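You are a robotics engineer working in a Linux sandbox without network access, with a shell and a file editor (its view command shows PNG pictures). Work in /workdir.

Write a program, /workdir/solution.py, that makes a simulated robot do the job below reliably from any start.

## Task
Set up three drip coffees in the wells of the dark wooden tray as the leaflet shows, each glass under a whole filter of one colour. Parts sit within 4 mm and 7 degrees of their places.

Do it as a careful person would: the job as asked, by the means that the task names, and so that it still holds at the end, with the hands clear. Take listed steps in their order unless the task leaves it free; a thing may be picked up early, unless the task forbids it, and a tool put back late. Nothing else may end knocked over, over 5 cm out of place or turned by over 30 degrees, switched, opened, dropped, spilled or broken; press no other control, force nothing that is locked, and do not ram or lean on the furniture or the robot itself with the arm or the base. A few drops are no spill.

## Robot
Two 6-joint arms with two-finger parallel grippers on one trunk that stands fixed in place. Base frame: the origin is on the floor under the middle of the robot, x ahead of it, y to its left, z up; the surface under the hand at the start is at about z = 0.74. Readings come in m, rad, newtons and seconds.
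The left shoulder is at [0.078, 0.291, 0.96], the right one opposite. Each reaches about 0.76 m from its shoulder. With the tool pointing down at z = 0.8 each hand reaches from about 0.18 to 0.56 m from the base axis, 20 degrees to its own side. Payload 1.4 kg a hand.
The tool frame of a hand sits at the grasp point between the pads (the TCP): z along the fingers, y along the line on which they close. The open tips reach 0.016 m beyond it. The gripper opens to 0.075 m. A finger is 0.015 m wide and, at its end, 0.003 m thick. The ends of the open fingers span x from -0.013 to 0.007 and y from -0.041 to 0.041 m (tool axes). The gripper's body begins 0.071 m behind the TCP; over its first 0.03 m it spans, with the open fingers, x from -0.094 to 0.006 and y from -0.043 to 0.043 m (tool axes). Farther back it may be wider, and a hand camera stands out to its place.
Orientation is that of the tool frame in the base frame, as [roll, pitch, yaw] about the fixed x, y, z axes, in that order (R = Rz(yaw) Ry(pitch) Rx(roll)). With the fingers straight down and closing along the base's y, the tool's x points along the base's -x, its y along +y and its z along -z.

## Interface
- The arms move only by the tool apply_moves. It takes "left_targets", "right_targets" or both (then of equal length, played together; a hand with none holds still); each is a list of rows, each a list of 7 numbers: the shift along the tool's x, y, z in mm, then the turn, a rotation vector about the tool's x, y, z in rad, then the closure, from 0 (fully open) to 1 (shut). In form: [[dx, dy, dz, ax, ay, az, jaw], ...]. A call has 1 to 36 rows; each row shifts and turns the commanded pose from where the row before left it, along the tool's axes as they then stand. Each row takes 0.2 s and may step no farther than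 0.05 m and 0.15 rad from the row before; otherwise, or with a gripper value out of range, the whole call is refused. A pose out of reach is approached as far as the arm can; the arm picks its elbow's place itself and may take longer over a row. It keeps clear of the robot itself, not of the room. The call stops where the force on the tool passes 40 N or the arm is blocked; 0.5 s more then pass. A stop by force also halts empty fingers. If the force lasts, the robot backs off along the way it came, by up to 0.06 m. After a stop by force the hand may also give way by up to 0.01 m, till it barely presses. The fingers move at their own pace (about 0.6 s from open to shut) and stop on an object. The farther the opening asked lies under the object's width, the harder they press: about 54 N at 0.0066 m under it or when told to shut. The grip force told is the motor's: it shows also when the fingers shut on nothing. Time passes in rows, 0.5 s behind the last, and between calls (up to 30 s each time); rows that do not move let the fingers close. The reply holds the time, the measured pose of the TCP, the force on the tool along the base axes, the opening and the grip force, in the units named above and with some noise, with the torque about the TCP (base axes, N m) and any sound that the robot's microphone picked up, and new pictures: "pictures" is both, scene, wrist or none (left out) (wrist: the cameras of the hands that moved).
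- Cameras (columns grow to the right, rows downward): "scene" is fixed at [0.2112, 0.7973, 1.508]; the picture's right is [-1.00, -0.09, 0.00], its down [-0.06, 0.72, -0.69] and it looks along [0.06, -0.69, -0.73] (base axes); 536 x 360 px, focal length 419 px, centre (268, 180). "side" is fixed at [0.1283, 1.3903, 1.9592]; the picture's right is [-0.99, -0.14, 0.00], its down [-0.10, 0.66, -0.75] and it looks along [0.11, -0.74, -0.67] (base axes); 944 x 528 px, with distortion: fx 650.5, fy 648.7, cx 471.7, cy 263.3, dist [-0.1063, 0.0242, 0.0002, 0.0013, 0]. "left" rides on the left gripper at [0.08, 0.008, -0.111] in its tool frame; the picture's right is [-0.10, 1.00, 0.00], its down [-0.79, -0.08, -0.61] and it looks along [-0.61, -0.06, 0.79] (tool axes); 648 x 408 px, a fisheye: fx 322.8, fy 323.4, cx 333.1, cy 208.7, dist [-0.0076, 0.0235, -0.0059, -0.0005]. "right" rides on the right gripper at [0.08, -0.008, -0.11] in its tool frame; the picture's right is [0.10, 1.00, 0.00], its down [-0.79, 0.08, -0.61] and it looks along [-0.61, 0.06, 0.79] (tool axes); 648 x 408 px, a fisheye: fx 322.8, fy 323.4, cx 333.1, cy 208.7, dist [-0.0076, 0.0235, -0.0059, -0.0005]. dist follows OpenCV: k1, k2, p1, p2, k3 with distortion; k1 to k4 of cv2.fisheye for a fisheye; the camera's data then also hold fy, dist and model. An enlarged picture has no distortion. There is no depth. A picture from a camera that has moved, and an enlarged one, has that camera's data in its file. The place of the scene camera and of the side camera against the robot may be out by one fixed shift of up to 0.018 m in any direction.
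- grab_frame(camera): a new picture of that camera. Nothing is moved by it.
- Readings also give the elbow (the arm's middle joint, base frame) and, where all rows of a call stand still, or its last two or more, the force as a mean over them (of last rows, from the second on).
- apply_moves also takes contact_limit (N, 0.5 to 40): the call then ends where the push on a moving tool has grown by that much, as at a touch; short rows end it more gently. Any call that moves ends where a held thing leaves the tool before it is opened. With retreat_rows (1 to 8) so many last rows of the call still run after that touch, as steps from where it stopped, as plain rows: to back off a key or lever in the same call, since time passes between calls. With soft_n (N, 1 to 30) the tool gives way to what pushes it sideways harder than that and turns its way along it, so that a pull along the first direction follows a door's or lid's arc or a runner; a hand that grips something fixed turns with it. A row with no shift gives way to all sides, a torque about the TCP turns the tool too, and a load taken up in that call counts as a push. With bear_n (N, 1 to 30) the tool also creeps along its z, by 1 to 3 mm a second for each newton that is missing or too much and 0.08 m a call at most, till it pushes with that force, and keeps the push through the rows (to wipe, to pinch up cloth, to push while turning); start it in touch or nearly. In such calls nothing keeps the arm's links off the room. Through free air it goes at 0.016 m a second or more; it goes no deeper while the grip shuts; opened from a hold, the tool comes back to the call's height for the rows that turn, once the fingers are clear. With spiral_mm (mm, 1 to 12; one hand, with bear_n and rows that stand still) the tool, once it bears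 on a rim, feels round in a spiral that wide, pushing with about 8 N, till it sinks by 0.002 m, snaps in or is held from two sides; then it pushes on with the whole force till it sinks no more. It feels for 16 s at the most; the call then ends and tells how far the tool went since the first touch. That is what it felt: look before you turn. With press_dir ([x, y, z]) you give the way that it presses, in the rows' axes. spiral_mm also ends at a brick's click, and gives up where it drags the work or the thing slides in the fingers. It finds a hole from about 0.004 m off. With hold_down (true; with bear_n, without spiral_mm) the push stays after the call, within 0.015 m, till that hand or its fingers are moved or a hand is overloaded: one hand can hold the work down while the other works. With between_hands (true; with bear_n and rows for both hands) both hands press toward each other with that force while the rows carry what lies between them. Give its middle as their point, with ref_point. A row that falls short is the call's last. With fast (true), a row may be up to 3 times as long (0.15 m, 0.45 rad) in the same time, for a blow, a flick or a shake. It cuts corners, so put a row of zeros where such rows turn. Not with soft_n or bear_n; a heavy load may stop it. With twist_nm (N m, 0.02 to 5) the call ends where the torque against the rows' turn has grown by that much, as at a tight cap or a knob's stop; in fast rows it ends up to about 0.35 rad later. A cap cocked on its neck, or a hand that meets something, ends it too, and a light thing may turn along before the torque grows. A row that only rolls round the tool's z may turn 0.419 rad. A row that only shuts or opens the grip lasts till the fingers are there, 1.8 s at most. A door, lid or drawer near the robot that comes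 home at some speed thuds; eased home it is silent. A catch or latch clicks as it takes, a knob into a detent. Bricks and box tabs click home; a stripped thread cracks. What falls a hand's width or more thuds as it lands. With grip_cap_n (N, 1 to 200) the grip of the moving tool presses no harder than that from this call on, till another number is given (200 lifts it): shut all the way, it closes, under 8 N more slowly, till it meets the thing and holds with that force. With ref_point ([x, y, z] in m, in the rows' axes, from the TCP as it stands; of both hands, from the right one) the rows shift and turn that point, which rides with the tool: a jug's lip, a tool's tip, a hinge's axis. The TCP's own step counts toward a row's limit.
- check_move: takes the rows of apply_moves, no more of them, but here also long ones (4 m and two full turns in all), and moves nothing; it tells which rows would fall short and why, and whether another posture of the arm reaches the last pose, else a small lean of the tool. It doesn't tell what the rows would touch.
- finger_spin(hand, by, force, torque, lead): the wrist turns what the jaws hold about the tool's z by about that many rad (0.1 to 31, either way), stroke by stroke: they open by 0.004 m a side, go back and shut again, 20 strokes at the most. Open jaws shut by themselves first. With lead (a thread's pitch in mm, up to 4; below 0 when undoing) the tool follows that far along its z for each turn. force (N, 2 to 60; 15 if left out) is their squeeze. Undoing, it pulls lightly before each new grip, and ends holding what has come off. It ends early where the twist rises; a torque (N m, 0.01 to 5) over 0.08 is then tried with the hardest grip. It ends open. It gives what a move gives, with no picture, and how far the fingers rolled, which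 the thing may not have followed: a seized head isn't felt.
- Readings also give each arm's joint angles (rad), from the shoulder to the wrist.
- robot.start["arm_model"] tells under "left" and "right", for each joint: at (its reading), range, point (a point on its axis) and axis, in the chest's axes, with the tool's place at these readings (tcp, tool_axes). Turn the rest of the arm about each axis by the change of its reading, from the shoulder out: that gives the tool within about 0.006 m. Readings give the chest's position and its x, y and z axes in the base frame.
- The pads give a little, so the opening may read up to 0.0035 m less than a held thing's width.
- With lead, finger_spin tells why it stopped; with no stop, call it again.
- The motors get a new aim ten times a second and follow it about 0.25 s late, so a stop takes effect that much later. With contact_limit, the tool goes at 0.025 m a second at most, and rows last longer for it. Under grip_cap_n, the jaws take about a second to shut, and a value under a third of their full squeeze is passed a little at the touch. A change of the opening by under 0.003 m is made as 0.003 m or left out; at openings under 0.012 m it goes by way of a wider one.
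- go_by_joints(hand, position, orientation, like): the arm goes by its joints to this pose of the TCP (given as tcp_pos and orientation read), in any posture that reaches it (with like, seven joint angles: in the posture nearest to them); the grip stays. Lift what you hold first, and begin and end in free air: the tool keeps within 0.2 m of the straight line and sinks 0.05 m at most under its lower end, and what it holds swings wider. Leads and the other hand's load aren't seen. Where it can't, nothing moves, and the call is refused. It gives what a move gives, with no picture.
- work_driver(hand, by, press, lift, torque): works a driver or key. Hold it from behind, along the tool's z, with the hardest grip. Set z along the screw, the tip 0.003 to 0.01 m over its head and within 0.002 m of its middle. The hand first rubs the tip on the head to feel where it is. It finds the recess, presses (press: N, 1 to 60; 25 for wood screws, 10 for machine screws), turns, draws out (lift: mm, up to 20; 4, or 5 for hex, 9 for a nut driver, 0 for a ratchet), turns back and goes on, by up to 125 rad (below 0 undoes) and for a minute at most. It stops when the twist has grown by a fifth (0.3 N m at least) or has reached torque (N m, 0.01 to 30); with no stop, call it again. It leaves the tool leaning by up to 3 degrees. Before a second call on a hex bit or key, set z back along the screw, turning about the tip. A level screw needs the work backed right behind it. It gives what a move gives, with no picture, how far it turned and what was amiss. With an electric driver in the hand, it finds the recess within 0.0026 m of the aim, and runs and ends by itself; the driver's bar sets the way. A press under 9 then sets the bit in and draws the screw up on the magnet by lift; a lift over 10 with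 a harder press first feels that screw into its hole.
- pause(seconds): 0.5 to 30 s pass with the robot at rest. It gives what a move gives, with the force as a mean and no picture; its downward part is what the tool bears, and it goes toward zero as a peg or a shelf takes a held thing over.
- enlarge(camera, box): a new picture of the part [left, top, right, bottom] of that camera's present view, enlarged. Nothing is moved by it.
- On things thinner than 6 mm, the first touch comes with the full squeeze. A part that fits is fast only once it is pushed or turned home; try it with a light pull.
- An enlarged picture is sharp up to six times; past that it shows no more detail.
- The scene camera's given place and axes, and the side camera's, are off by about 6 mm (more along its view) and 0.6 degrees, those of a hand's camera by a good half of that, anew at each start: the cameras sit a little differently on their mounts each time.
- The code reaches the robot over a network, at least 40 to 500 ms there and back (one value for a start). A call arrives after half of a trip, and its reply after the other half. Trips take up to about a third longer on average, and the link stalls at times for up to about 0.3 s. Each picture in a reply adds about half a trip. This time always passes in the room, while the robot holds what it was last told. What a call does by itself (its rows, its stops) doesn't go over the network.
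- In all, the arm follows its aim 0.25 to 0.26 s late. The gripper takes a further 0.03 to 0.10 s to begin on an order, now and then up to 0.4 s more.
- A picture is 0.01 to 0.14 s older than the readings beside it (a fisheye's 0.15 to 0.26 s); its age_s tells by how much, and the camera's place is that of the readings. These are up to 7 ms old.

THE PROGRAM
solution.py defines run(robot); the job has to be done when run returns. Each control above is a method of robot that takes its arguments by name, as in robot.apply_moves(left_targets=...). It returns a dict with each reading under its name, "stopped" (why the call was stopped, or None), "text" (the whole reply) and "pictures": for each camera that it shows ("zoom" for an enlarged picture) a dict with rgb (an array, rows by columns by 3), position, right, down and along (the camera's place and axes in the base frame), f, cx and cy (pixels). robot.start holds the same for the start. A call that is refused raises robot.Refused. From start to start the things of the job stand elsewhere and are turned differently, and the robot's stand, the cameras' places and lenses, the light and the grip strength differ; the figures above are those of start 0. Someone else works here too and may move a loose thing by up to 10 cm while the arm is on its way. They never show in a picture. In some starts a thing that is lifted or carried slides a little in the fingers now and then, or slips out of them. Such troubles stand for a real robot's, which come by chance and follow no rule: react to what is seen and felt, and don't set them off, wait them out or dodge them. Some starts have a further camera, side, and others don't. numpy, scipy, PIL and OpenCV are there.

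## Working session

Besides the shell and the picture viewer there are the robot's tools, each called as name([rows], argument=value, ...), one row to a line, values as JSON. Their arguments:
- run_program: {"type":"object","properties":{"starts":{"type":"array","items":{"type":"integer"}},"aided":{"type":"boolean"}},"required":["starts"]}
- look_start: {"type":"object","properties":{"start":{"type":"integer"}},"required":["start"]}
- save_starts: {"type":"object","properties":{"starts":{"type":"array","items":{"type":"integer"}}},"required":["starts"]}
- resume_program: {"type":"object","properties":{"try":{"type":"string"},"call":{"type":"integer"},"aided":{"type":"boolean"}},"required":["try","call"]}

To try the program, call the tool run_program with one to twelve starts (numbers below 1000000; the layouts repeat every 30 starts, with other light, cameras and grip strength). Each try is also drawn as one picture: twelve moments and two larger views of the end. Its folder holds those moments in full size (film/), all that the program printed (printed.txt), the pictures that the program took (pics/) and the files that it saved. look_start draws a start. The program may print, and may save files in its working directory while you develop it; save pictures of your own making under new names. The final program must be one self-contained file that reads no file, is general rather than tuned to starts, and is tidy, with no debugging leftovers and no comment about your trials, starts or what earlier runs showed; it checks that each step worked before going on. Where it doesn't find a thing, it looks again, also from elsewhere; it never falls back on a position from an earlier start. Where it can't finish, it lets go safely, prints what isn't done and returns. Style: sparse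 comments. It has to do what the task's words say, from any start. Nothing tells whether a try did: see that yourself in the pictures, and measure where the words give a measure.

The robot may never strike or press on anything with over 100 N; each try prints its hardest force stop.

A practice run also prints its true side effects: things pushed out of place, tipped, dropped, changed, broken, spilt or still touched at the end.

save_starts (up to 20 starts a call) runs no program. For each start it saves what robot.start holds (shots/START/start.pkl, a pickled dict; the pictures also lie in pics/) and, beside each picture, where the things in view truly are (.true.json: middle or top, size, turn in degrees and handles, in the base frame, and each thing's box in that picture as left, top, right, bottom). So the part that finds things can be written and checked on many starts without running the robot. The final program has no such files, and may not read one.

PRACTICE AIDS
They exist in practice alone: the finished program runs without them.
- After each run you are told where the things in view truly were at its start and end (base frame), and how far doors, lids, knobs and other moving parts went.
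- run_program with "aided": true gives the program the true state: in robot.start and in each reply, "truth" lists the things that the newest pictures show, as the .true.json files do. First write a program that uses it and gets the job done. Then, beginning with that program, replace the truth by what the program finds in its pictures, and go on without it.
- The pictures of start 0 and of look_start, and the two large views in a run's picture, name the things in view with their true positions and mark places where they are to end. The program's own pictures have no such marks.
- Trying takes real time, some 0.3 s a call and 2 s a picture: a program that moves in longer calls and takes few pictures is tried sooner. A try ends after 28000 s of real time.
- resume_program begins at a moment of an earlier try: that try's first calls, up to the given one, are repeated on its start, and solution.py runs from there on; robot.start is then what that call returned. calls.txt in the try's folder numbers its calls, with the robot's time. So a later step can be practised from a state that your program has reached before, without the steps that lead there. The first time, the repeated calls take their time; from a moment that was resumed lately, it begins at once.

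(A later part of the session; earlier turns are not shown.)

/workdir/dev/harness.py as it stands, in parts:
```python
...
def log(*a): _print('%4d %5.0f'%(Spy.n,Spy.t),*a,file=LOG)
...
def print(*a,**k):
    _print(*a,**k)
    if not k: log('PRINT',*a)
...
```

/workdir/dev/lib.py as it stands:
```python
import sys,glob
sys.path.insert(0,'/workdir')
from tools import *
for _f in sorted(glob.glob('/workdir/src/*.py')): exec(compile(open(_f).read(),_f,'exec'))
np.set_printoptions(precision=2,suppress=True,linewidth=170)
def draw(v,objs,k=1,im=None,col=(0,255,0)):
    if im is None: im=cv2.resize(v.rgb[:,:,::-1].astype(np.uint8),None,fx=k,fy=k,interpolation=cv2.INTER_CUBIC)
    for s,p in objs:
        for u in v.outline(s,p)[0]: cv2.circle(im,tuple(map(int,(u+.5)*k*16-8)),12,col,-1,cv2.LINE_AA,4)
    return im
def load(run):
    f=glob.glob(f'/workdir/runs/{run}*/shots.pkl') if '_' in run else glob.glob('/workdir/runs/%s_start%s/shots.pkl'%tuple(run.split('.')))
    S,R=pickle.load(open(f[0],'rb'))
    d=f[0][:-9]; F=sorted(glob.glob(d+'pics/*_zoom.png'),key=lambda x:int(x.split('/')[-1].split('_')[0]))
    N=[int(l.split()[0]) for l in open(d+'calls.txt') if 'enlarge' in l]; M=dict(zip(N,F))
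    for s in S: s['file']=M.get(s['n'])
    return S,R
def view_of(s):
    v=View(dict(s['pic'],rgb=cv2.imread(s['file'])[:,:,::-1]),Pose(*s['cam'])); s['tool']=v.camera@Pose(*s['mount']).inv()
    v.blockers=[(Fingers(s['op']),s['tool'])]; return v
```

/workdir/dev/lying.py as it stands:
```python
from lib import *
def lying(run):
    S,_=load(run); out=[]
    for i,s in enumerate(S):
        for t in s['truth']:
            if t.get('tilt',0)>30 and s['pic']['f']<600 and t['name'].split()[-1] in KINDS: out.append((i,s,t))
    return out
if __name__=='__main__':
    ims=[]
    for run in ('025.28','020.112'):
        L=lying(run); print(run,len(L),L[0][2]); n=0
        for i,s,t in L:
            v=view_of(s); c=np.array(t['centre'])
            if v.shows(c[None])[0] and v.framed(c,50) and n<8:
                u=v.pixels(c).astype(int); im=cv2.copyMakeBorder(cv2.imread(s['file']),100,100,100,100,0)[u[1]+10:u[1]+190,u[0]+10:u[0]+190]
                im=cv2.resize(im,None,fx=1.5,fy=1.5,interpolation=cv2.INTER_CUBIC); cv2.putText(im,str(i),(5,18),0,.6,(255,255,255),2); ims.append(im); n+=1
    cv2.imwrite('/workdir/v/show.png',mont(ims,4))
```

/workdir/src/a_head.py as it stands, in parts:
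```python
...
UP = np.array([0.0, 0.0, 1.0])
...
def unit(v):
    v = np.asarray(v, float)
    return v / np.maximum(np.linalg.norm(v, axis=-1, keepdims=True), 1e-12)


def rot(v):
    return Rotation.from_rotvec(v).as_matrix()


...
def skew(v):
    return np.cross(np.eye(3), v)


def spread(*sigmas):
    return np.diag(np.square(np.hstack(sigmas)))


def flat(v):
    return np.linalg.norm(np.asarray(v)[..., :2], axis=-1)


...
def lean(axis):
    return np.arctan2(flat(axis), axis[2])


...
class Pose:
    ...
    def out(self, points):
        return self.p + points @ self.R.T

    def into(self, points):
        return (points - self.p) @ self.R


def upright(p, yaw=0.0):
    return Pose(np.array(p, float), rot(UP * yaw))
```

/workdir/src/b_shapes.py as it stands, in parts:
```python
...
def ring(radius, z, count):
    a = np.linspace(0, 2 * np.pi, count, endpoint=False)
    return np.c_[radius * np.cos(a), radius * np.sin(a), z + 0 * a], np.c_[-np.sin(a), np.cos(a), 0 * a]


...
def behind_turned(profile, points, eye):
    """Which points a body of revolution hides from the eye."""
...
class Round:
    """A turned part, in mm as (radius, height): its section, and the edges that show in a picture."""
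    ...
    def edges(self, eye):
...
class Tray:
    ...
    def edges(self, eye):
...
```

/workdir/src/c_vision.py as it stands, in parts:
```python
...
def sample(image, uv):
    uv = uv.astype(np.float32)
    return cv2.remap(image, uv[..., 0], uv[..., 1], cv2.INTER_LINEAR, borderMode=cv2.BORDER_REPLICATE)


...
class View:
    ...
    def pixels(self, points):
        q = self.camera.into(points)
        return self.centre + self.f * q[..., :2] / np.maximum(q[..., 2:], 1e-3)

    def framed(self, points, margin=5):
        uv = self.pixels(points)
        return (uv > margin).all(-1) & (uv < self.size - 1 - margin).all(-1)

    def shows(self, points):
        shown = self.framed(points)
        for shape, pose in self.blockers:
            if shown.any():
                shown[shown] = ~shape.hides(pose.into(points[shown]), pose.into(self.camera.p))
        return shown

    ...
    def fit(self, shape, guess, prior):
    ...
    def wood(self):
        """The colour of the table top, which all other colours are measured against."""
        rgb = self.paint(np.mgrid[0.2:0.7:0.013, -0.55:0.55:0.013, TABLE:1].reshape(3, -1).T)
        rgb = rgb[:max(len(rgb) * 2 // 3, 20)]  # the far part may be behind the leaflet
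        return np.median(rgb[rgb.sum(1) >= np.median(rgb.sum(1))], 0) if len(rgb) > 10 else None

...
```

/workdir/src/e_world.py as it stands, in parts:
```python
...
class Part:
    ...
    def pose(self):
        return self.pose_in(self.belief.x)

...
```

View /workdir/v/show.png

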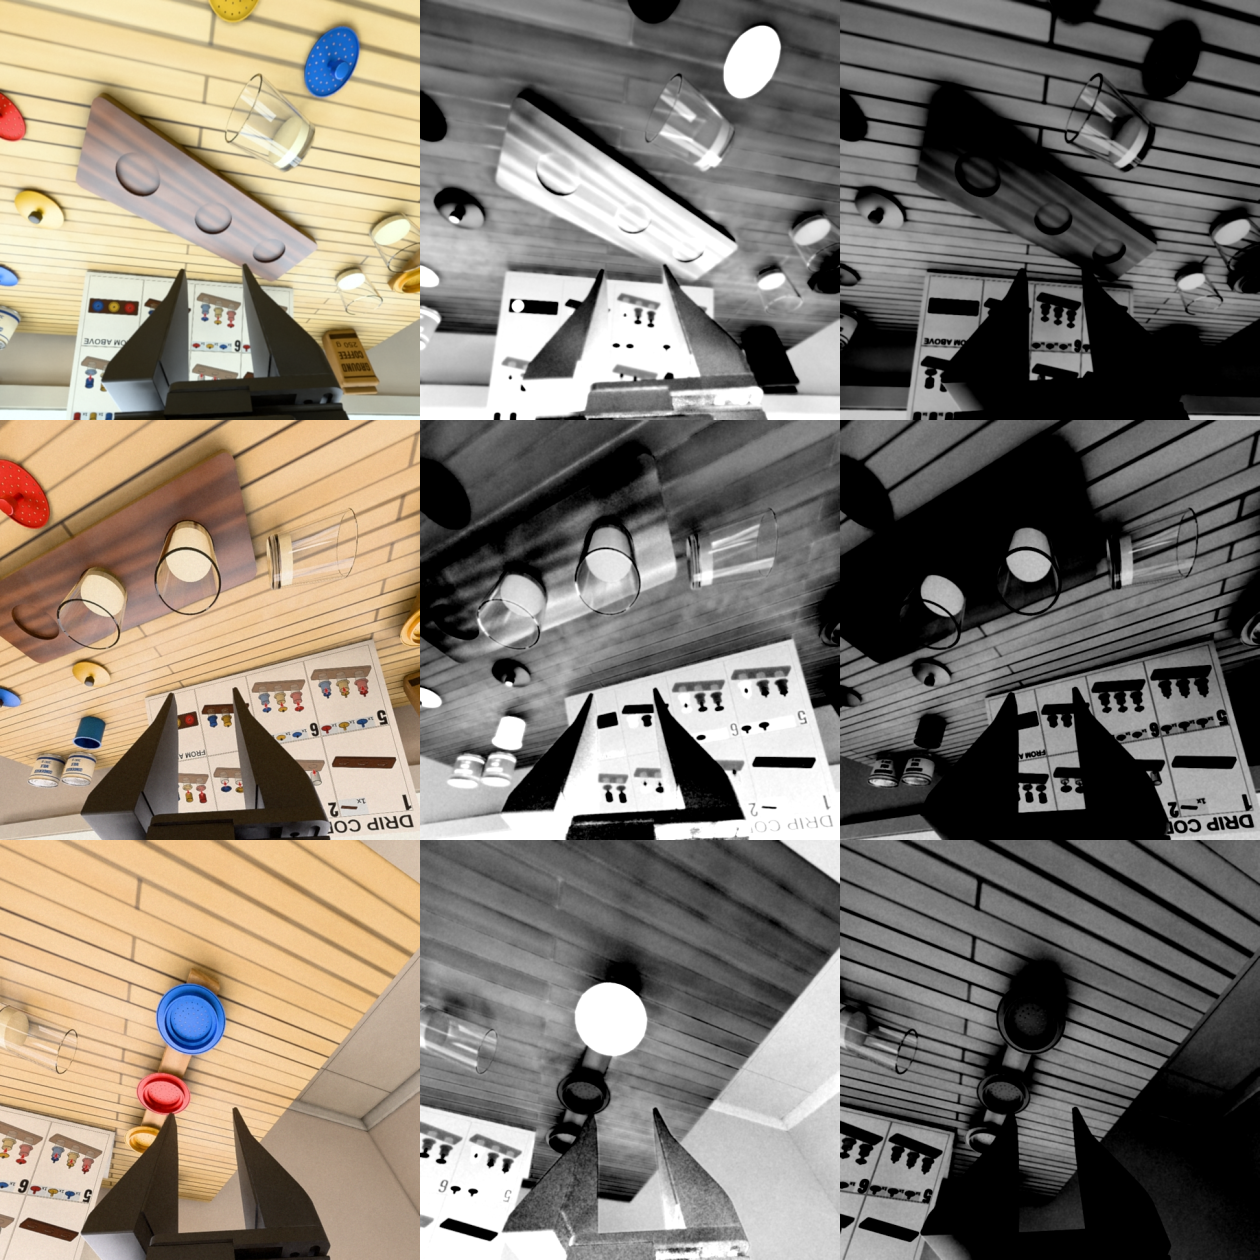

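```bash
cd /workdir && cat > dev/t_scan.py <<'EOF'
from lying import *
import time, multiprocessing as mp
cv2.setNumThreads(1)
SIDE=Round(body=[(0, 9), (24, 9), (24.6, 20), (0, 20)], hull=[(0, 0), (26, 0), (30.8, 78), (0, 78)],rings=[(30.3,77.3),(24.4,20.3)],near=[(24.3,9.3),(26,1)],sides=[(26.3,6,30.6,76)])
def ridges(v,eps=.012,blur=1.3):
    gx,gy=(cv2.Scharr(v.tones,-1,*d)/(32*v.light[...,None]) for d in((1,0),(0,1)))
    f=np.dstack([(gx*gx-gy*gy).sum(2),2*(gx*gy).sum(2)])/((gx*gx+gy*gy).sum(2)+eps**2)[...,None]
    return cv2.GaussianBlur(f,(0,0),blur)
def like(v):
    L=np.log((v.rgb+12)/(v.wood+12)); light=v.rgb.sum(2)/v.wood.sum(); blue=L[...,2]-L[...,0]
    return ((light>.96)&(blue>.03)).astype(np.float32)
def patch(v,pose):
    P=np.vstack([ring(.0248,z,16)[0] for z in (.012,.017)]); return pose.out(P[~behind_turned(SIDE.body,P,pose.into(v.camera.p))])
def scan(v,F,M,shape,pose,reach=.025):
    sh=np.mgrid[-reach:reach:21j,-reach:reach:21j,0:1].reshape(3,-1).T; mid=pose.out(UP*.03)
    d=v.pixels(mid+sh)-v.pixels(mid); gate=sample(M,d[:,None]+v.pixels(patch(v,pose))).mean(1)
    if gate.max()<.4: return 0,None
    local,along=shape.edges(pose.into(v.camera.p)); pts=pose.out(local[::3]); uv=v.pixels(pts)
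    t=unit(v.pixels(pts+along[::3]@pose.R.T*1e-4)-uv); want=np.c_[t[:,1]**2-t[:,0]**2,-2*t[:,0]*t[:,1]].astype(np.float32)
    sc=sample(F,d[:,None]+uv).reshape(len(d),-1)@want.ravel()/len(uv)*np.minimum(gate,.7)/.7; k=sc.argmax()
    return sc[k],Pose(pose.p+sh[k],pose.R)
def one(a):
    run,i=a; S,_=load(run); s=S[i]; t=[t for t in s['truth'] if t.get('tilt',0)>30][0]; v=view_of(s); v.blockers.append((Stand,upright([0,0,0]))); c=np.array(t['centre']); shape=SIDE
    if not(v.shows(c[None])[0] and v.framed(c,40)) or np.linalg.norm(c-v.camera.p)>.5: return
    t0=time.process_time(); F=ridges(v); M=like(v); G=np.mgrid[.2:.8:.05,-.6:.61:.05,.769:1].reshape(3,-1).T; G=G[v.shows(G)&(flat(G-c)<.3)&(np.linalg.norm(G-v.camera.p,axis=1)<.55)]; H=[]
    for g in G:
        for a in np.linspace(0,2*np.pi,36,endpoint=False):
            R=rot(np.array([-np.sin(a),np.cos(a),0])*1.51); H.append(scan(v,F,M,shape,Pose(g-R[:,2]*.039,R)))
    K=[p for p in s['parts'] if p[0]!='tray' and flat(p[2]-c)>.03 and p[4]]
    H=[h for h in H if h[0]>0 and all(flat(h[1].out(UP*.039)-p[2])>.045 for p in K)]
    H.sort(key=lambda h:-h[0]); t1=time.process_time(); out=[]
    for r,(sc,p) in enumerate(H[:12]):
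        L=np.eye(6); L[:3,3:]=skew(p.R[:,2]*.039)
        f=v.fit(shape,p,L@spread([.004]*3,[.03,.03,.1])@L.T)
        if f and f.share>.6: out.append((f.quality,r,sc,sample(M,v.pixels(patch(v,f.pose))[None]).mean(),np.linalg.norm(f.pose.out(UP*.039)-c)*1e3,np.degrees(np.arctan2(f.pose.R[1,2],f.pose.R[0,2])),np.degrees(lean(f.pose.R[:,2]))))
    out.sort(reverse=True); az=(t['yaw']+92+180)%360-180
    ok=lambda o:o[4]<15 and abs(o[5]-az)<15; good=[o for o in out if ok(o)]; bad=[o for o in out if not ok(o)]
    fm=lambda o:'q%.2f rank%d sc%.2f gate%.2f d%.0f az%.0f lean%.0f'%o[0] if o else '-'
    return '%s %d dist %.2f %.1fs | %s | %s'%(run,i,np.linalg.norm(c-v.camera.p),t1-t0,fm(good),fm(bad))
if __name__=='__main__':
    J=[(run,i) for run in('025.28','020.112') for i,s,t in lying(run)[:30]]
    with mp.Pool(2) as P:
        for r in P.imap(one,J):
            if r: print(r,flush=True)
EOF
python3 dev/t_scan.py
```

```text
025.28 32 dist 0.29 2.0s | q0.46 rank0 sc0.32 gate0.70 d6 az-110 lean86 | q0.39 rank11 sc0.20 gate0.58 d324 az94 lean82
025.28 33 dist 0.31 2.1s | q0.47 rank2 sc0.25 gate0.56 d3 az-110 lean86 | q0.25 rank8 sc0.23 gate0.57 d269 az89 lean85
025.28 34 dist 0.33 2.3s | q0.39 rank2 sc0.29 gate0.72 d5 az-110 lean84 | q0.41 rank9 sc0.26 gate0.48 d23 az-0 lean87
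025.28 35 dist 0.29 2.2s | q0.50 rank8 sc0.27 gate0.60 d4 az-110 lean87 | q0.38 rank6 sc0.28 gate0.74 d294 az0 lean89
025.28 36 dist 0.34 2.3s | q0.43 rank7 sc0.24 gate0.49 d8 az-111 lean85 | q0.31 rank2 sc0.28 gate0.38 d33 az180 lean90
025.28 39 dist 0.36 1.3s | - | q0.29 rank5 sc0.23 gate0.95 d300 az-3 lean91
025.28 50 dist 0.30 2.1s | q0.47 rank0 sc0.34 gate0.71 d6 az-110 lean86 | q0.35 rank3 sc0.24 gate0.93 d14 az-180 lean91
025.28 51 dist 0.31 2.1s | q0.48 rank0 sc0.42 gate0.63 d3 az-110 lean86 | q0.25 rank6 sc0.23 gate0.73 d272 az-44 lean89
025.28 52 dist 0.33 2.3s | q0.39 rank1 sc0.30 gate0.72 d5 az-110 lean84 | q0.41 rank11 sc0.25 gate0.48 d22 az-0 lean87
025.28 53 dist 0.29 2.3s | - | q0.38 rank8 sc0.28 gate0.86 d293 az0 lean89
025.28 54 dist 0.34 2.3s | q0.43 rank1 sc0.29 gate0.58 d7 az-110 lean85 | q0.34 rank3 sc0.26 gate0.34 d33 az-180 lean90
025.28 57 dist 0.36 1.3s | - | q0.36 rank4 sc0.24 gate0.55 d299 az0 lean81
020.112 53 dist 0.32 2.3s | - | q0.40 rank1 sc0.27 gate0.56 d315 az68 lean88
020.112 54 dist 0.38 2.5s | q0.40 rank6 sc0.26 gate0.58 d5 az83 lean86 | q0.47 rank4 sc0.27 gate0.42 d257 az9 lean92
020.112 55 dist 0.29 2.7s | - | q0.46 rank4 sc0.27 gate0.56 d91 az-180 lean86
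020.112 56 dist 0.28 2.3s | q0.53 rank7 sc0.24 gate0.67 d5 az83 lean86 | q0.37 rank10 sc0.23 gate0.55 d285 az-22 lean86
020.112 57 dist 0.35 3.1s | q0.46 rank8 sc0.22 gate0.59 d4 az82 lean87 | q0.45 rank7 sc0.22 gate0.00 d225 az84 lean88
020.112 63 dist 0.39 1.9s | - | q0.46 rank8 sc0.21 gate0.76 d272 az84 lean89
020.112 71 dist 0.32 2.4s | q0.50 rank10 sc0.24 gate0.56 d4 az83 lean87 | q0.41 rank2 sc0.27 gate0.56 d307 az74 lean84
020.112 72 dist 0.38 2.5s | q0.40 rank1 sc0.30 gate0.61 d11 az88 lean86 | q0.40 rank7 sc0.27 gate0.47 d261 az12 lean89
020.112 73 dist 0.29 2.5s | q0.55 rank5 sc0.26 gate0.75 d4 az84 lean86 | q0.46 rank3 sc0.27 gate0.56 d91 az-180 lean86
020.112 74 dist 0.28 2.2s | - | q0.34 rank9 sc0.23 gate0.57 d281 az-23 lean88
020.112 75 dist 0.35 3.1s | q0.48 rank8 sc0.23 gate0.60 d4 az82 lean87 | q0.38 rank6 sc0.23 gate0.00 d225 az70 lean86
020.112 81 dist 0.39 1.9s | - | q0.44 rank4 sc0.22 gate0.00 d243 az175 lean88
```

```bash
cd /workdir; ls; wc -l src/*.py; cat build.sh; cat src/a_head.py src/b_shapes.py
```

```text
build.sh
dev
log.txt
pics
runs
shots
solution.py
src
start0
tools.py
v
   94 src/a_head.py
  152 src/b_shapes.py
  198 src/c_vision.py
  250 src/d_arm.py
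  254 src/e_world.py
  234 src/f_plan.py
  383 src/g_job.py
 1565 total
#!/bin/sh
cd /workdir; cat src/*.py > solution.py
[ "$1" = dev ] && cat dev/harness.py >> solution.py
python3 -c "import ast;ast.parse(open('solution.py').read())" && wc -l solution.py
"""Sets up three drip coffees: glasses into the tray's wells, then plates, chambers, presses and lids."""
from contextlib import suppress
from dataclasses import dataclass, replace
from functools import cached_property

import cv2
import numpy as np
from scipy.linalg import block_diag
from scipy.ndimage import maximum_filter
from scipy.spatial import ConvexHull
from scipy.spatial.transform import Rotation

MM = 0.001
UP = np.array([0.0, 0.0, 1.0])
TABLE = 0.74
KINDS = ("glass", "plate", "chamber", "press", "lid")
COLOURS = ("red", "gold", "blue")  # as in the leaflet, from the robot's left to its right


def unit(v):
    v = np.asarray(v, float)
    return v / np.maximum(np.linalg.norm(v, axis=-1, keepdims=True), 1e-12)


def rot(v):
    return Rotation.from_rotvec(v).as_matrix()


def rotvec(R):
    return Rotation.from_matrix(R).as_rotvec()


def skew(v):
    return np.cross(np.eye(3), v)


def spread(*sigmas):
    return np.diag(np.square(np.hstack(sigmas)))


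def flat(v):
    return np.linalg.norm(np.asarray(v)[..., :2], axis=-1)


def outside(*beyond):
    """The distance from a body, given how far a point lies beyond each of its faces."""
    return np.linalg.norm(np.maximum(beyond, 0), axis=0) + np.minimum(np.max(beyond, axis=0), 0)


def lean(axis):
    return np.arctan2(flat(axis), axis[2])


def levelled(axis):
    """The least turn that stands this axis upright."""
    return rot(unit(np.cross(axis, UP)) * lean(axis))


def tool_rot(heading, tilt):
    """Fingers down and leaning toward the heading; they close along a level line."""
    c, s, ct, st = np.broadcast_arrays(np.cos(heading), np.sin(heading), np.cos(tilt), np.sin(tilt))
    rows = [[-ct * c, -s, st * c], [-ct * s, c, st * s], [-st, 0 * s, -ct]]
    return np.stack([np.stack(row, -1) for row in rows], -2)


@dataclass
class Pose:
    p: np.ndarray
    R: np.ndarray

    def __matmul__(self, other):
        return Pose(self.p + self.R @ other.p, self.R @ other.R)

    def __sub__(self, other):
        return np.r_[self.p - other.p, rotvec(self.R @ other.R.T)]

    def inv(self):
        return Pose(-self.R.T @ self.p, self.R.T)

    def moved(self, step):
        return Pose(self.p + step[:3], rot(step[3:]) @ self.R)

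    def raised(self, height):
        return Pose(self.p + UP * height, self.R)

    def out(self, points):
        return self.p + points @ self.R.T

    def into(self, points):
        return (points - self.p) @ self.R


def upright(p, yaw=0.0):
    return Pose(np.array(p, float), rot(UP * yaw))


# ---------------------------------------------------------------- shapes

def ring(radius, z, count):
    a = np.linspace(0, 2 * np.pi, count, endpoint=False)
    return np.c_[radius * np.cos(a), radius * np.sin(a), z + 0 * a], np.c_[-np.sin(a), np.cos(a), 0 * a]


def line(a, b, step=2.5 * MM):
    count = int(np.linalg.norm(b - a) / step) + 1
    return a + np.outer((np.arange(count) + 0.5) / count, b - a), np.tile(unit(b - a), (count, 1))


def join(pieces):
    return tuple(np.vstack(column) for column in zip(*pieces))


def behind_turned(profile, points, eye):
    """Which points a body of revolution hides from the eye."""
    length = np.linalg.norm(eye - points, axis=1, keepdims=True)
    ray = (eye - points) / length
    r0, z0 = profile[:-1].T
    dr, dz = np.diff(profile, axis=0).T
    dz = np.where(np.abs(dz) < 1e-5, 1e-5, dz)
    at, rate = r0 + dr / dz * (points[:, 2:] - z0), dr / dz * ray[:, 2:]
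    a = (ray[:, :2] ** 2).sum(1, keepdims=True) - rate ** 2
    b = (points[:, :2] * ray[:, :2]).sum(1, keepdims=True) - at * rate
    disc = b * b - a * ((points[:, :2] ** 2).sum(1, keepdims=True) - at ** 2)
    hit = False
    for sign in (1, -1):
        t = (sign * np.sqrt(np.maximum(disc, 0)) - b) / a
        u = (points[:, 2:] + t * ray[:, 2:] - z0) / dz
        hit = hit | ((disc > 0) & (t > 0.25 * MM) & (t < length) & (u >= 0) & (u <= 1)).any(1)
    return hit


class Round:
    """A turned part, in mm as (radius, height): its section, and the edges that show in a picture."""
    least = 0.2  # the share of its outline that it takes to fit it

    def __init__(self, body, rings, near=(), far=(), sides=(), hull=None):
        self.body, self.hull = np.array(body) * MM, np.array(hull or body) * MM
        self.rings, self.sides = np.array([*rings, *near, *far]) * MM, np.array(sides) * MM
        self.halves = [0] * len(rings) + [1] * len(near) + [-1] * len(far)
        self.radius, self.height = self.hull.max(0)

    def edges(self, eye):
        pieces = []
        for (r, z), half in zip(self.rings, self.halves):
            points, along = ring(r, z, max(16, int(r * 2400)))
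            kept = half * (points[:, :2] * unit(eye - points)[:, :2]).sum(1) >= abs(half) * 0.1 * r
            pieces.append((points[kept], along[kept]))
        for r0, z0, r1, z1 in self.sides:
            cosine = (r0 + (r1 - r0) / (z1 - z0) * (eye[2] - z0)) / max(flat(eye), 1e-6)
            for sign in (1, -1) if abs(cosine) < 0.95 else ():
                a = np.arctan2(eye[1], eye[0]) + sign * np.arccos(cosine)
                out = np.array([np.cos(a), np.sin(a), 0])
                pieces.append(line(out * r0 + UP * z0, out * r1 + UP * z1))
        points, along = join(pieces)
        shown = ~behind_turned(self.body, points, eye)
        return points[shown], along[shown]

    def hides(self, points, eye):
        return behind_turned(self.hull, points, eye)


class Tray:
    half = np.array([180, 55]) * MM
    height, floor, pitch, well, corner = np.array([18, 11, 115, 27.3, 12]) * MM
    radius, least = 0.19, 0.08

    def edges(self, eye):
        circle, along = ring(1.0, 0.0, 64)
        top = UP * self.height
        pieces = [(circle * self.well + top + [k * self.pitch, 0, 0], along) for k in (-1, 0, 1)]
        (a, b), c = self.half, self.corner
        for sign in (1, -1):
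            pieces.append(line(top + [c - a, sign * b, 0], top + [a - c, sign * b, 0], 5 * MM))
            pieces.append(line(top + [sign * a, c - b, 0], top + [sign * a, b - c, 0]))
        return join(pieces)

    def hides(self, points, eye):
        at = points + (eye - points) * ((self.height - points[:, 2:]) / (eye[2] - points[:, 2:]))
        in_well = np.hypot((at[:, 0] + self.pitch / 2) % self.pitch - self.pitch / 2, at[:, 1]) < self.well
        return (points[:, 2] < self.height) & (np.abs(at[:, :2]) < self.half).all(1) & ~in_well


class Stand:
    """The beam that carries the arms."""
    front, side, top = 0.165, 0.44, 0.865

    @classmethod
    def distance(cls, points):
        return outside(points[..., 0] - cls.front, np.abs(points[..., 1]) - cls.side, points[..., 2] - cls.top)

    @classmethod
    def hides(cls, points, eye):
        share = np.clip((cls.top - 0.001 - points[:, 2:]) / (eye[2] - points[:, 2:] + 1e-9), 0, 1)
        return cls.distance(points + (eye - points) * share) < 0


class Fingers:
    """Both fingers in the tool frame; y is counted outward from the pad."""
    outer = np.array([(6.5, 0.6, 16), (6.5, 2.0, 16), (6.65, 2.9, 15), (6.8, 7.6, -11.6), (7.0, 22.25, -47)]) * MM
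    inner = np.array([(6.0, 0.15, 16), (-4.15, 0.05, 15.75), (-16.75, 0.05, 2), (-45.45, 1.95, -30)]) * MM

    def __init__(self, opening):
        self.gap = np.array([0, opening / 2, 0])

    def edges(self, eye):
        pieces = []
        for side in (1, -1):
            faces_eye = self.gap[1] - side * eye[1] > 8 * MM
            for path in (self.outer, self.inner) if faces_eye else (self.outer,):
                path = (path + self.gap) * [1, side, 1]
                pieces += [line(a, b, 0.8 * MM) for a, b in zip(path, path[1:])]
        return join(pieces)

    def hides(self, points, eye):
        ray, margin = points - eye, 1.2 * MM
        t = (self.outer[0, 0] - eye[0]) / ray[:, 0]
        _, y, z = (eye + ray * t[:, None]).T
        out, crosses = np.abs(y) - self.gap[1], (t > 0) & (t < 1)
        thick = np.interp(z, np.array([-55, -11.6, 16]) * MM, np.array([26, 7.6, 2.9]) * MM)
        hit = crosses & ((z < -58 * MM) | (z < 16 * MM + margin) & (out > -margin) & (out < thick + margin))
        for side in (1, -1):
            t = (side * (self.gap[1] - margin) - eye[1]) / (ray[:, 1] + 1e-9)
            x, _, z = (eye + ray * t[:, None]).T
            hit |= (t > 0) & (t < 1) & (z < 16 * MM + margin) & (x < 7 * MM) & (x > 0.87 * z - 20 * MM)
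        return hit


SHAPES = {
    "glass": Round(body=[(0, 9), (24, 9), (24.6, 20), (0, 20)], hull=[(0, 0), (26, 0), (30.8, 78), (0, 78)],
                   rings=[(30.3, 76.9), (28.35, 76.9)], near=[(24.6, 9.3), (26, 2.5)], far=[(24.3, 20.4)],
                   sides=[(26.3, 6, 30.1, 75)]),
    "plate": Round(body=[(0, 0), (25.5, 0), (25.5, 6), (40.1, 6), (40.9, 8.4), (40, 8.4), (40, 7.4), (31.9, 7.4),
                         (31.9, 15.4), (30.5, 15.3), (30.5, 7.3), (25.2, 7.3), (25.2, 1.5), (0, 1.5)],
                   rings=[(41, 8.5)], near=[(40.25, 5.8), (32, 15.47)], far=[(39.9, 8.5), (30.4, 15.4), (25.1, 7.4)]),
    "chamber": Round(body=[(0, 0), (26, 0), (27.5, 2.3), (27.5, 53.5), (29.5, 53.5), (29.5, 56), (26.6, 56),
                           (26.6, 22), (0, 22)],
                     rings=[(26.56, 56), (29.5, 56), (27.56, 2.25)], sides=[(27.55, 5, 27.55, 52)]),
    "press": Round(body=[(0, 0), (24.3, 0.9), (24.4, 3.9), (23.5, 3.9), (23.5, 1.8), (2.8, 1.8), (2.8, 19), (5.7, 21),
                         (5.4, 32.7), (0, 32.7)],
                   rings=[(24.5, 4), (5.45, 32.75)], near=[(24.42, 0.9)], far=[(23.4, 4)],
                   sides=[(5.75, 22, 5.75, 31), (2.85, 5, 2.85, 18)]),
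    "lid": Round(body=[(0, 0), (25, 0), (25, 6), (30.8, 6), (30.9, 7.6), (5, 12), (5, 15.5), (7.2, 17.5),
                       (7.1, 26.5), (6, 28.1), (0, 28.1)],
                 rings=[(31, 7.7), (6.05, 28.2)], near=[(30.87, 6)], sides=[(7.25, 18, 7.25, 26)]),
    "tray": Tray(),
}
```

```bash
cd /workdir; cat src/c_vision.py
```

```text
# ---------------------------------------------------------------- pictures

TONES = np.array([[0.2, 0.2, 0.2], [1.2, -1.2, 0.0], [0.0, -1.0, 1.0]], np.float32)


def sample(image, uv):
    uv = uv.astype(np.float32)
    return cv2.remap(image, uv[..., 0], uv[..., 1], cv2.INTER_LINEAR, borderMode=cv2.BORDER_REPLICATE)


def camera_of(picture):
    u, _, v = np.linalg.svd(np.array([picture["right"], picture["down"], picture["along"]]).T)
    return Pose(np.array(picture["position"], float), u @ v)


@dataclass
class Fit:
    """A pose that matches the picture; `grasp` @ (true - pose) is noise of unit size."""
    pose: Pose
    grasp: np.ndarray
    quality: float
    share: float

    @property
    def merit(self):
        return self.quality * self.share


class View:
    """An undistorted picture, its camera, and what stands in the way as (shape, pose)."""

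    def __init__(self, picture, camera, blockers=()):
        self.camera, self.blockers = camera, list(blockers)
        self.f, self.centre = picture["f"], np.array([picture["cx"], picture["cy"]]) - 0.5
        self.rgb = cv2.GaussianBlur(picture["rgb"].astype(np.float32), (0, 0), 0.8)
        self.size = np.array(self.rgb.shape[1::-1])
        self.tones = self.rgb @ TONES.T
        self.light = cv2.GaussianBlur(self.rgb.mean(2), (0, 0), 2) + 20

    def pixels(self, points):
        q = self.camera.into(points)
        return self.centre + self.f * q[..., :2] / np.maximum(q[..., 2:], 1e-3)

    def framed(self, points, margin=5):
        uv = self.pixels(points)
        return (uv > margin).all(-1) & (uv < self.size - 1 - margin).all(-1)

    def shows(self, points):
        shown = self.framed(points)
        for shape, pose in self.blockers:
            if shown.any():
                shown[shown] = ~shape.hides(pose.into(points[shown]), pose.into(self.camera.p))
        return shown

    def outline(self, shape, pose):
        """The edge points in view, their normals, how they move with the pose, and their share of all."""
        local, along = shape.edges(pose.into(self.camera.p))
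        points = pose.out(local)
        shown = self.shows(points)
        points, along = points[shown], along[shown] @ pose.R.T
        uv = self.pixels(points)
        normal = unit(self.pixels(points + along * 1e-4) - uv)[:, ::-1] * [1, -1]
        q = self.camera.into(points)
        shift = (np.c_[normal, -(normal * q[:, :2]).sum(1) / q[:, 2]] * self.f / q[:, 2:]) @ self.camera.R.T
        return uv, normal, np.c_[shift, np.cross(points - pose.p, shift)], shown.mean()

    def steps(self, uv, normal, reach):
        """Place and strength of the colour steps along each normal, on a half-pixel grid."""
        s = np.arange(-reach - 1, reach + 1.25, 0.5)
        at = uv[:, None] + s[:, None] * normal[:, None]
        side = normal[:, None, ::-1] * [1.5, -1.5]
        tones = sum(sample(self.tones, at + k * side) for k in (-1, 0, 1)) / 3
        slope = np.linalg.norm(tones[:, 2:] - tones[:, :-2], axis=2)
        a, b, c = slope[:, :-2], slope[:, 1:-1], slope[:, 2:]
        peak = (b >= a) & (b > c)
        contrast = (b / sample(self.light, at[:, 2:-2])) ** 2
        place = s[2:-2] + peak * 0.25 * (a - c) / np.minimum(a - 2 * b + c, -1e-6)
        return place, peak * contrast / (contrast + 0.035 ** 2)

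    def nearest_steps(self, uv, normal, sigma):
        place, strength = self.steps(uv, normal, np.ceil(2.5 * sigma))
        weight = strength * np.exp(-0.5 * (place / sigma) ** 2)
        best = np.arange(len(uv)), weight.argmax(1)
        return place[best], weight[best]

    def search(self, uv, normal, motion, prior, off):
        """The change of pose, within the prior, that lays most of the outline on colour steps."""
        rng = np.random.default_rng(len(uv))
        reach = int(np.clip(3 * np.sqrt(((motion @ prior) * motion).sum(1).max()), 6, 45))
        strength = self.steps(uv, normal, reach)[1].astype(np.float32)
        stiff = np.linalg.inv(prior)
        tries = np.vstack([np.zeros(6), rng.normal(size=(2000, 6)) @ np.linalg.cholesky(prior).T * 1.3 - off])
        for sigma in np.geomspace(max(reach / 6, 1.5), 0.7, 6):
            near = np.minimum(cv2.GaussianBlur(strength, (0, 1), 2 * sigma) * 5 * sigma, 1.0)
            near = np.pad(near - 0.6 * cv2.blur(near, (int(16 * sigma) | 1, 1)), ((0, 0), (1, 1)))
            cell = np.clip(2 * (tries @ motion.T + reach) + 1.5, 0, near.shape[1] - 1).astype(int)
            strain = (((tries + off) @ stiff) * (tries + off)).sum(1)
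            best = tries[np.argsort(0.004 * strain - near[np.arange(len(uv)), cell].mean(1))[:24]]
            scatter = np.linalg.cholesky(np.linalg.inv(motion.T @ motion * 4 / (len(uv) * sigma ** 2) + 4 * stiff))
            tries = np.vstack([best, np.repeat(best, 40, 0) + rng.normal(size=(960, 6)) @ scatter.T])
        return best[0]

    def fit(self, shape, guess, prior):
        pose = guess
        for sigma in (None, None, 1.2, 1.0, 1.0):
            uv, normal, motion, share = self.outline(shape, pose)
            if len(uv) < 20:
                return None
            if sigma is None:
                pose = pose.moved(self.search(uv, normal, motion, prior, pose - guess))
                continue
            gap, weight = self.nearest_steps(uv, normal, sigma)
            info, stiff = motion.T @ (motion * weight[:, None]), np.linalg.inv(prior)
            loose = 0.05 * stiff
            pose = pose.moved(np.linalg.solve(info + loose, motion.T @ (weight * gap) - loose @ (pose - guess)))
        values, vectors = np.linalg.eigh(info)
        return Fit(pose, (vectors * np.sqrt(np.maximum(values, 0))).T, weight.mean(), share)

    def paint(self, points):
        points = points[self.shows(points)]
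        return sample(self.rgb, self.pixels(points)[None])[0] if len(points) > 5 else np.zeros((0, 3))

    @cached_property
    def wood(self):
        """The colour of the table top, which all other colours are measured against."""
        rgb = self.paint(np.mgrid[0.2:0.7:0.013, -0.55:0.55:0.013, TABLE:1].reshape(3, -1).T)
        rgb = rgb[:max(len(rgb) * 2 // 3, 20)]  # the far part may be behind the leaflet
        return np.median(rgb[rgb.sum(1) >= np.median(rgb.sum(1))], 0) if len(rgb) > 10 else None

    def shades(self, points):
        """Lightness, greenness and blueness at the points in view."""
        rgb = self.paint(points)
        red, green, blue = np.log((rgb + 12) / (self.wood + 12)).T
        return rgb.sum(1) / self.wood.sum(), green - red, blue - red

    def circles(self, level, cell=2 * MM):
        """Level circles as (centre, radius), as they would lie at this height; the clearest first."""
        x, y = np.meshgrid(np.arange(0.08, 0.92, cell), np.arange(-0.72, 0.72, cell), indexing="ij")
        ground = np.dstack([x, y, level + 0 * x])
        seen = self.framed(ground) & (np.linalg.norm(ground - self.camera.p, axis=2) < self.f / 500)
        if seen.sum() < 1000:
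            return []
        left, top, width, height = cv2.boundingRect(seen.astype(np.uint8))
        ground, seen = ground[top:top + height, left:left + width], seen[top:top + height, left:left + width]
        uv = self.pixels(ground)
        tones, light = sample(self.tones, uv), sample(self.light, uv)
        gx, gy = (cv2.Scharr(tones, -1, *d) / (32 * light[..., None]) for d in ((1, 0), (0, 1)))
        scale = seen / ((gx * gx + gy * gy).sum(2) + 0.025 ** 2)
        fields = [(f.sum(2) * scale).astype(np.float32) for f in (gx * gx - gy * gy, 2 * gx * gy)]
        radii, scores = np.geomspace(0.021, 0.05, 22), []
        for radius in radii / cell:
            v, u = np.mgrid[-27:28, -27:28]
            band = np.exp(-0.5 * ((np.hypot(u, v) - radius) / 0.6) ** 2)
            turn = band / band.sum() * np.exp(2j * np.arctan2(v, u))
            scores.append(sum(cv2.filter2D(f, -1, k, borderType=cv2.BORDER_CONSTANT)
                              for f, k in zip(fields, (turn.real, turn.imag))))
        scores = np.array(scores)
        peaks = np.argwhere((scores > 0.2) & (scores == maximum_filter(scores, (5, 7, 7))))
        peaks = sorted(map(tuple, peaks), key=lambda peak: -scores[peak])[:24]
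        return [(ground[i, j], radii[k]) for k, i, j in peaks]


PATCHES = {  # rings in mm on a part's body, and on what is dark in it
    "glass": ([(8, 20.5), (16, 20.5)], []),
    "plate": ([(36, 8.3), (27, 8), (15, 2)], []),
    "chamber": ([(27.9, 15), (27.9, 30), (27.9, 45), (28, 56.3)], [(8, 56), (16, 56)]),
    "press": ([(12, 2), (19, 2)], []),
    "lid": ([(17, 10), (25, 8.8)], [(3, 28), (7.5, 22)])}
UNCLEAR = "unclear"


def colour_of(view, kind, pose):
    """The colour of a part of this kind at this pose, or None if the picture there is unlike it."""
    def shades(rings):
        points = np.vstack([ring(r * MM, z * MM, 32)[0] for r, z in rings])
        return view.shades(pose.out(points[~behind_turned(SHAPES[kind].body, points, pose.into(view.camera.p))]))

    if view.wood is None:
        return UNCLEAR
    body, core = PATCHES[kind]
    (light, green, blue), inner = shades(body), shades(core or body)[0]
    if min(len(light), len(inner)) < 6:
        return UNCLEAR
    if kind == "glass":
        return "clear" if np.median(light) > 0.98 and np.median(blue) > 0.03 else None
    if (np.median(light) < 0.2 or kind == "chamber" and np.median(inner) > 0.27
            or kind == "lid" and np.percentile(inner, 20) > 0.7 * np.median(light)):
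        return None
    return "blue" if np.mean(blue > 0.35) > 0.3 else "red" if np.mean(green < 0.2 * blue - 0.17) > 0.35 else "gold"


def on_wood(view, kind, pose):
    """Whether the table shows round a part; it does not round a picture on the leaflet."""
    points = np.vstack([ring(SHAPES[kind].radius + gap, 0, 32)[0] for gap in (0.012, 0.024)])
    light, green, blue = view.shades(pose.out(points[~SHAPES[kind].hides(points, pose.into(view.camera.p))]))
    return np.sum((light > 0.5) & (np.abs(green) < 0.15) & (np.abs(blue) < 0.22)) >= 0.3 * len(light)
```

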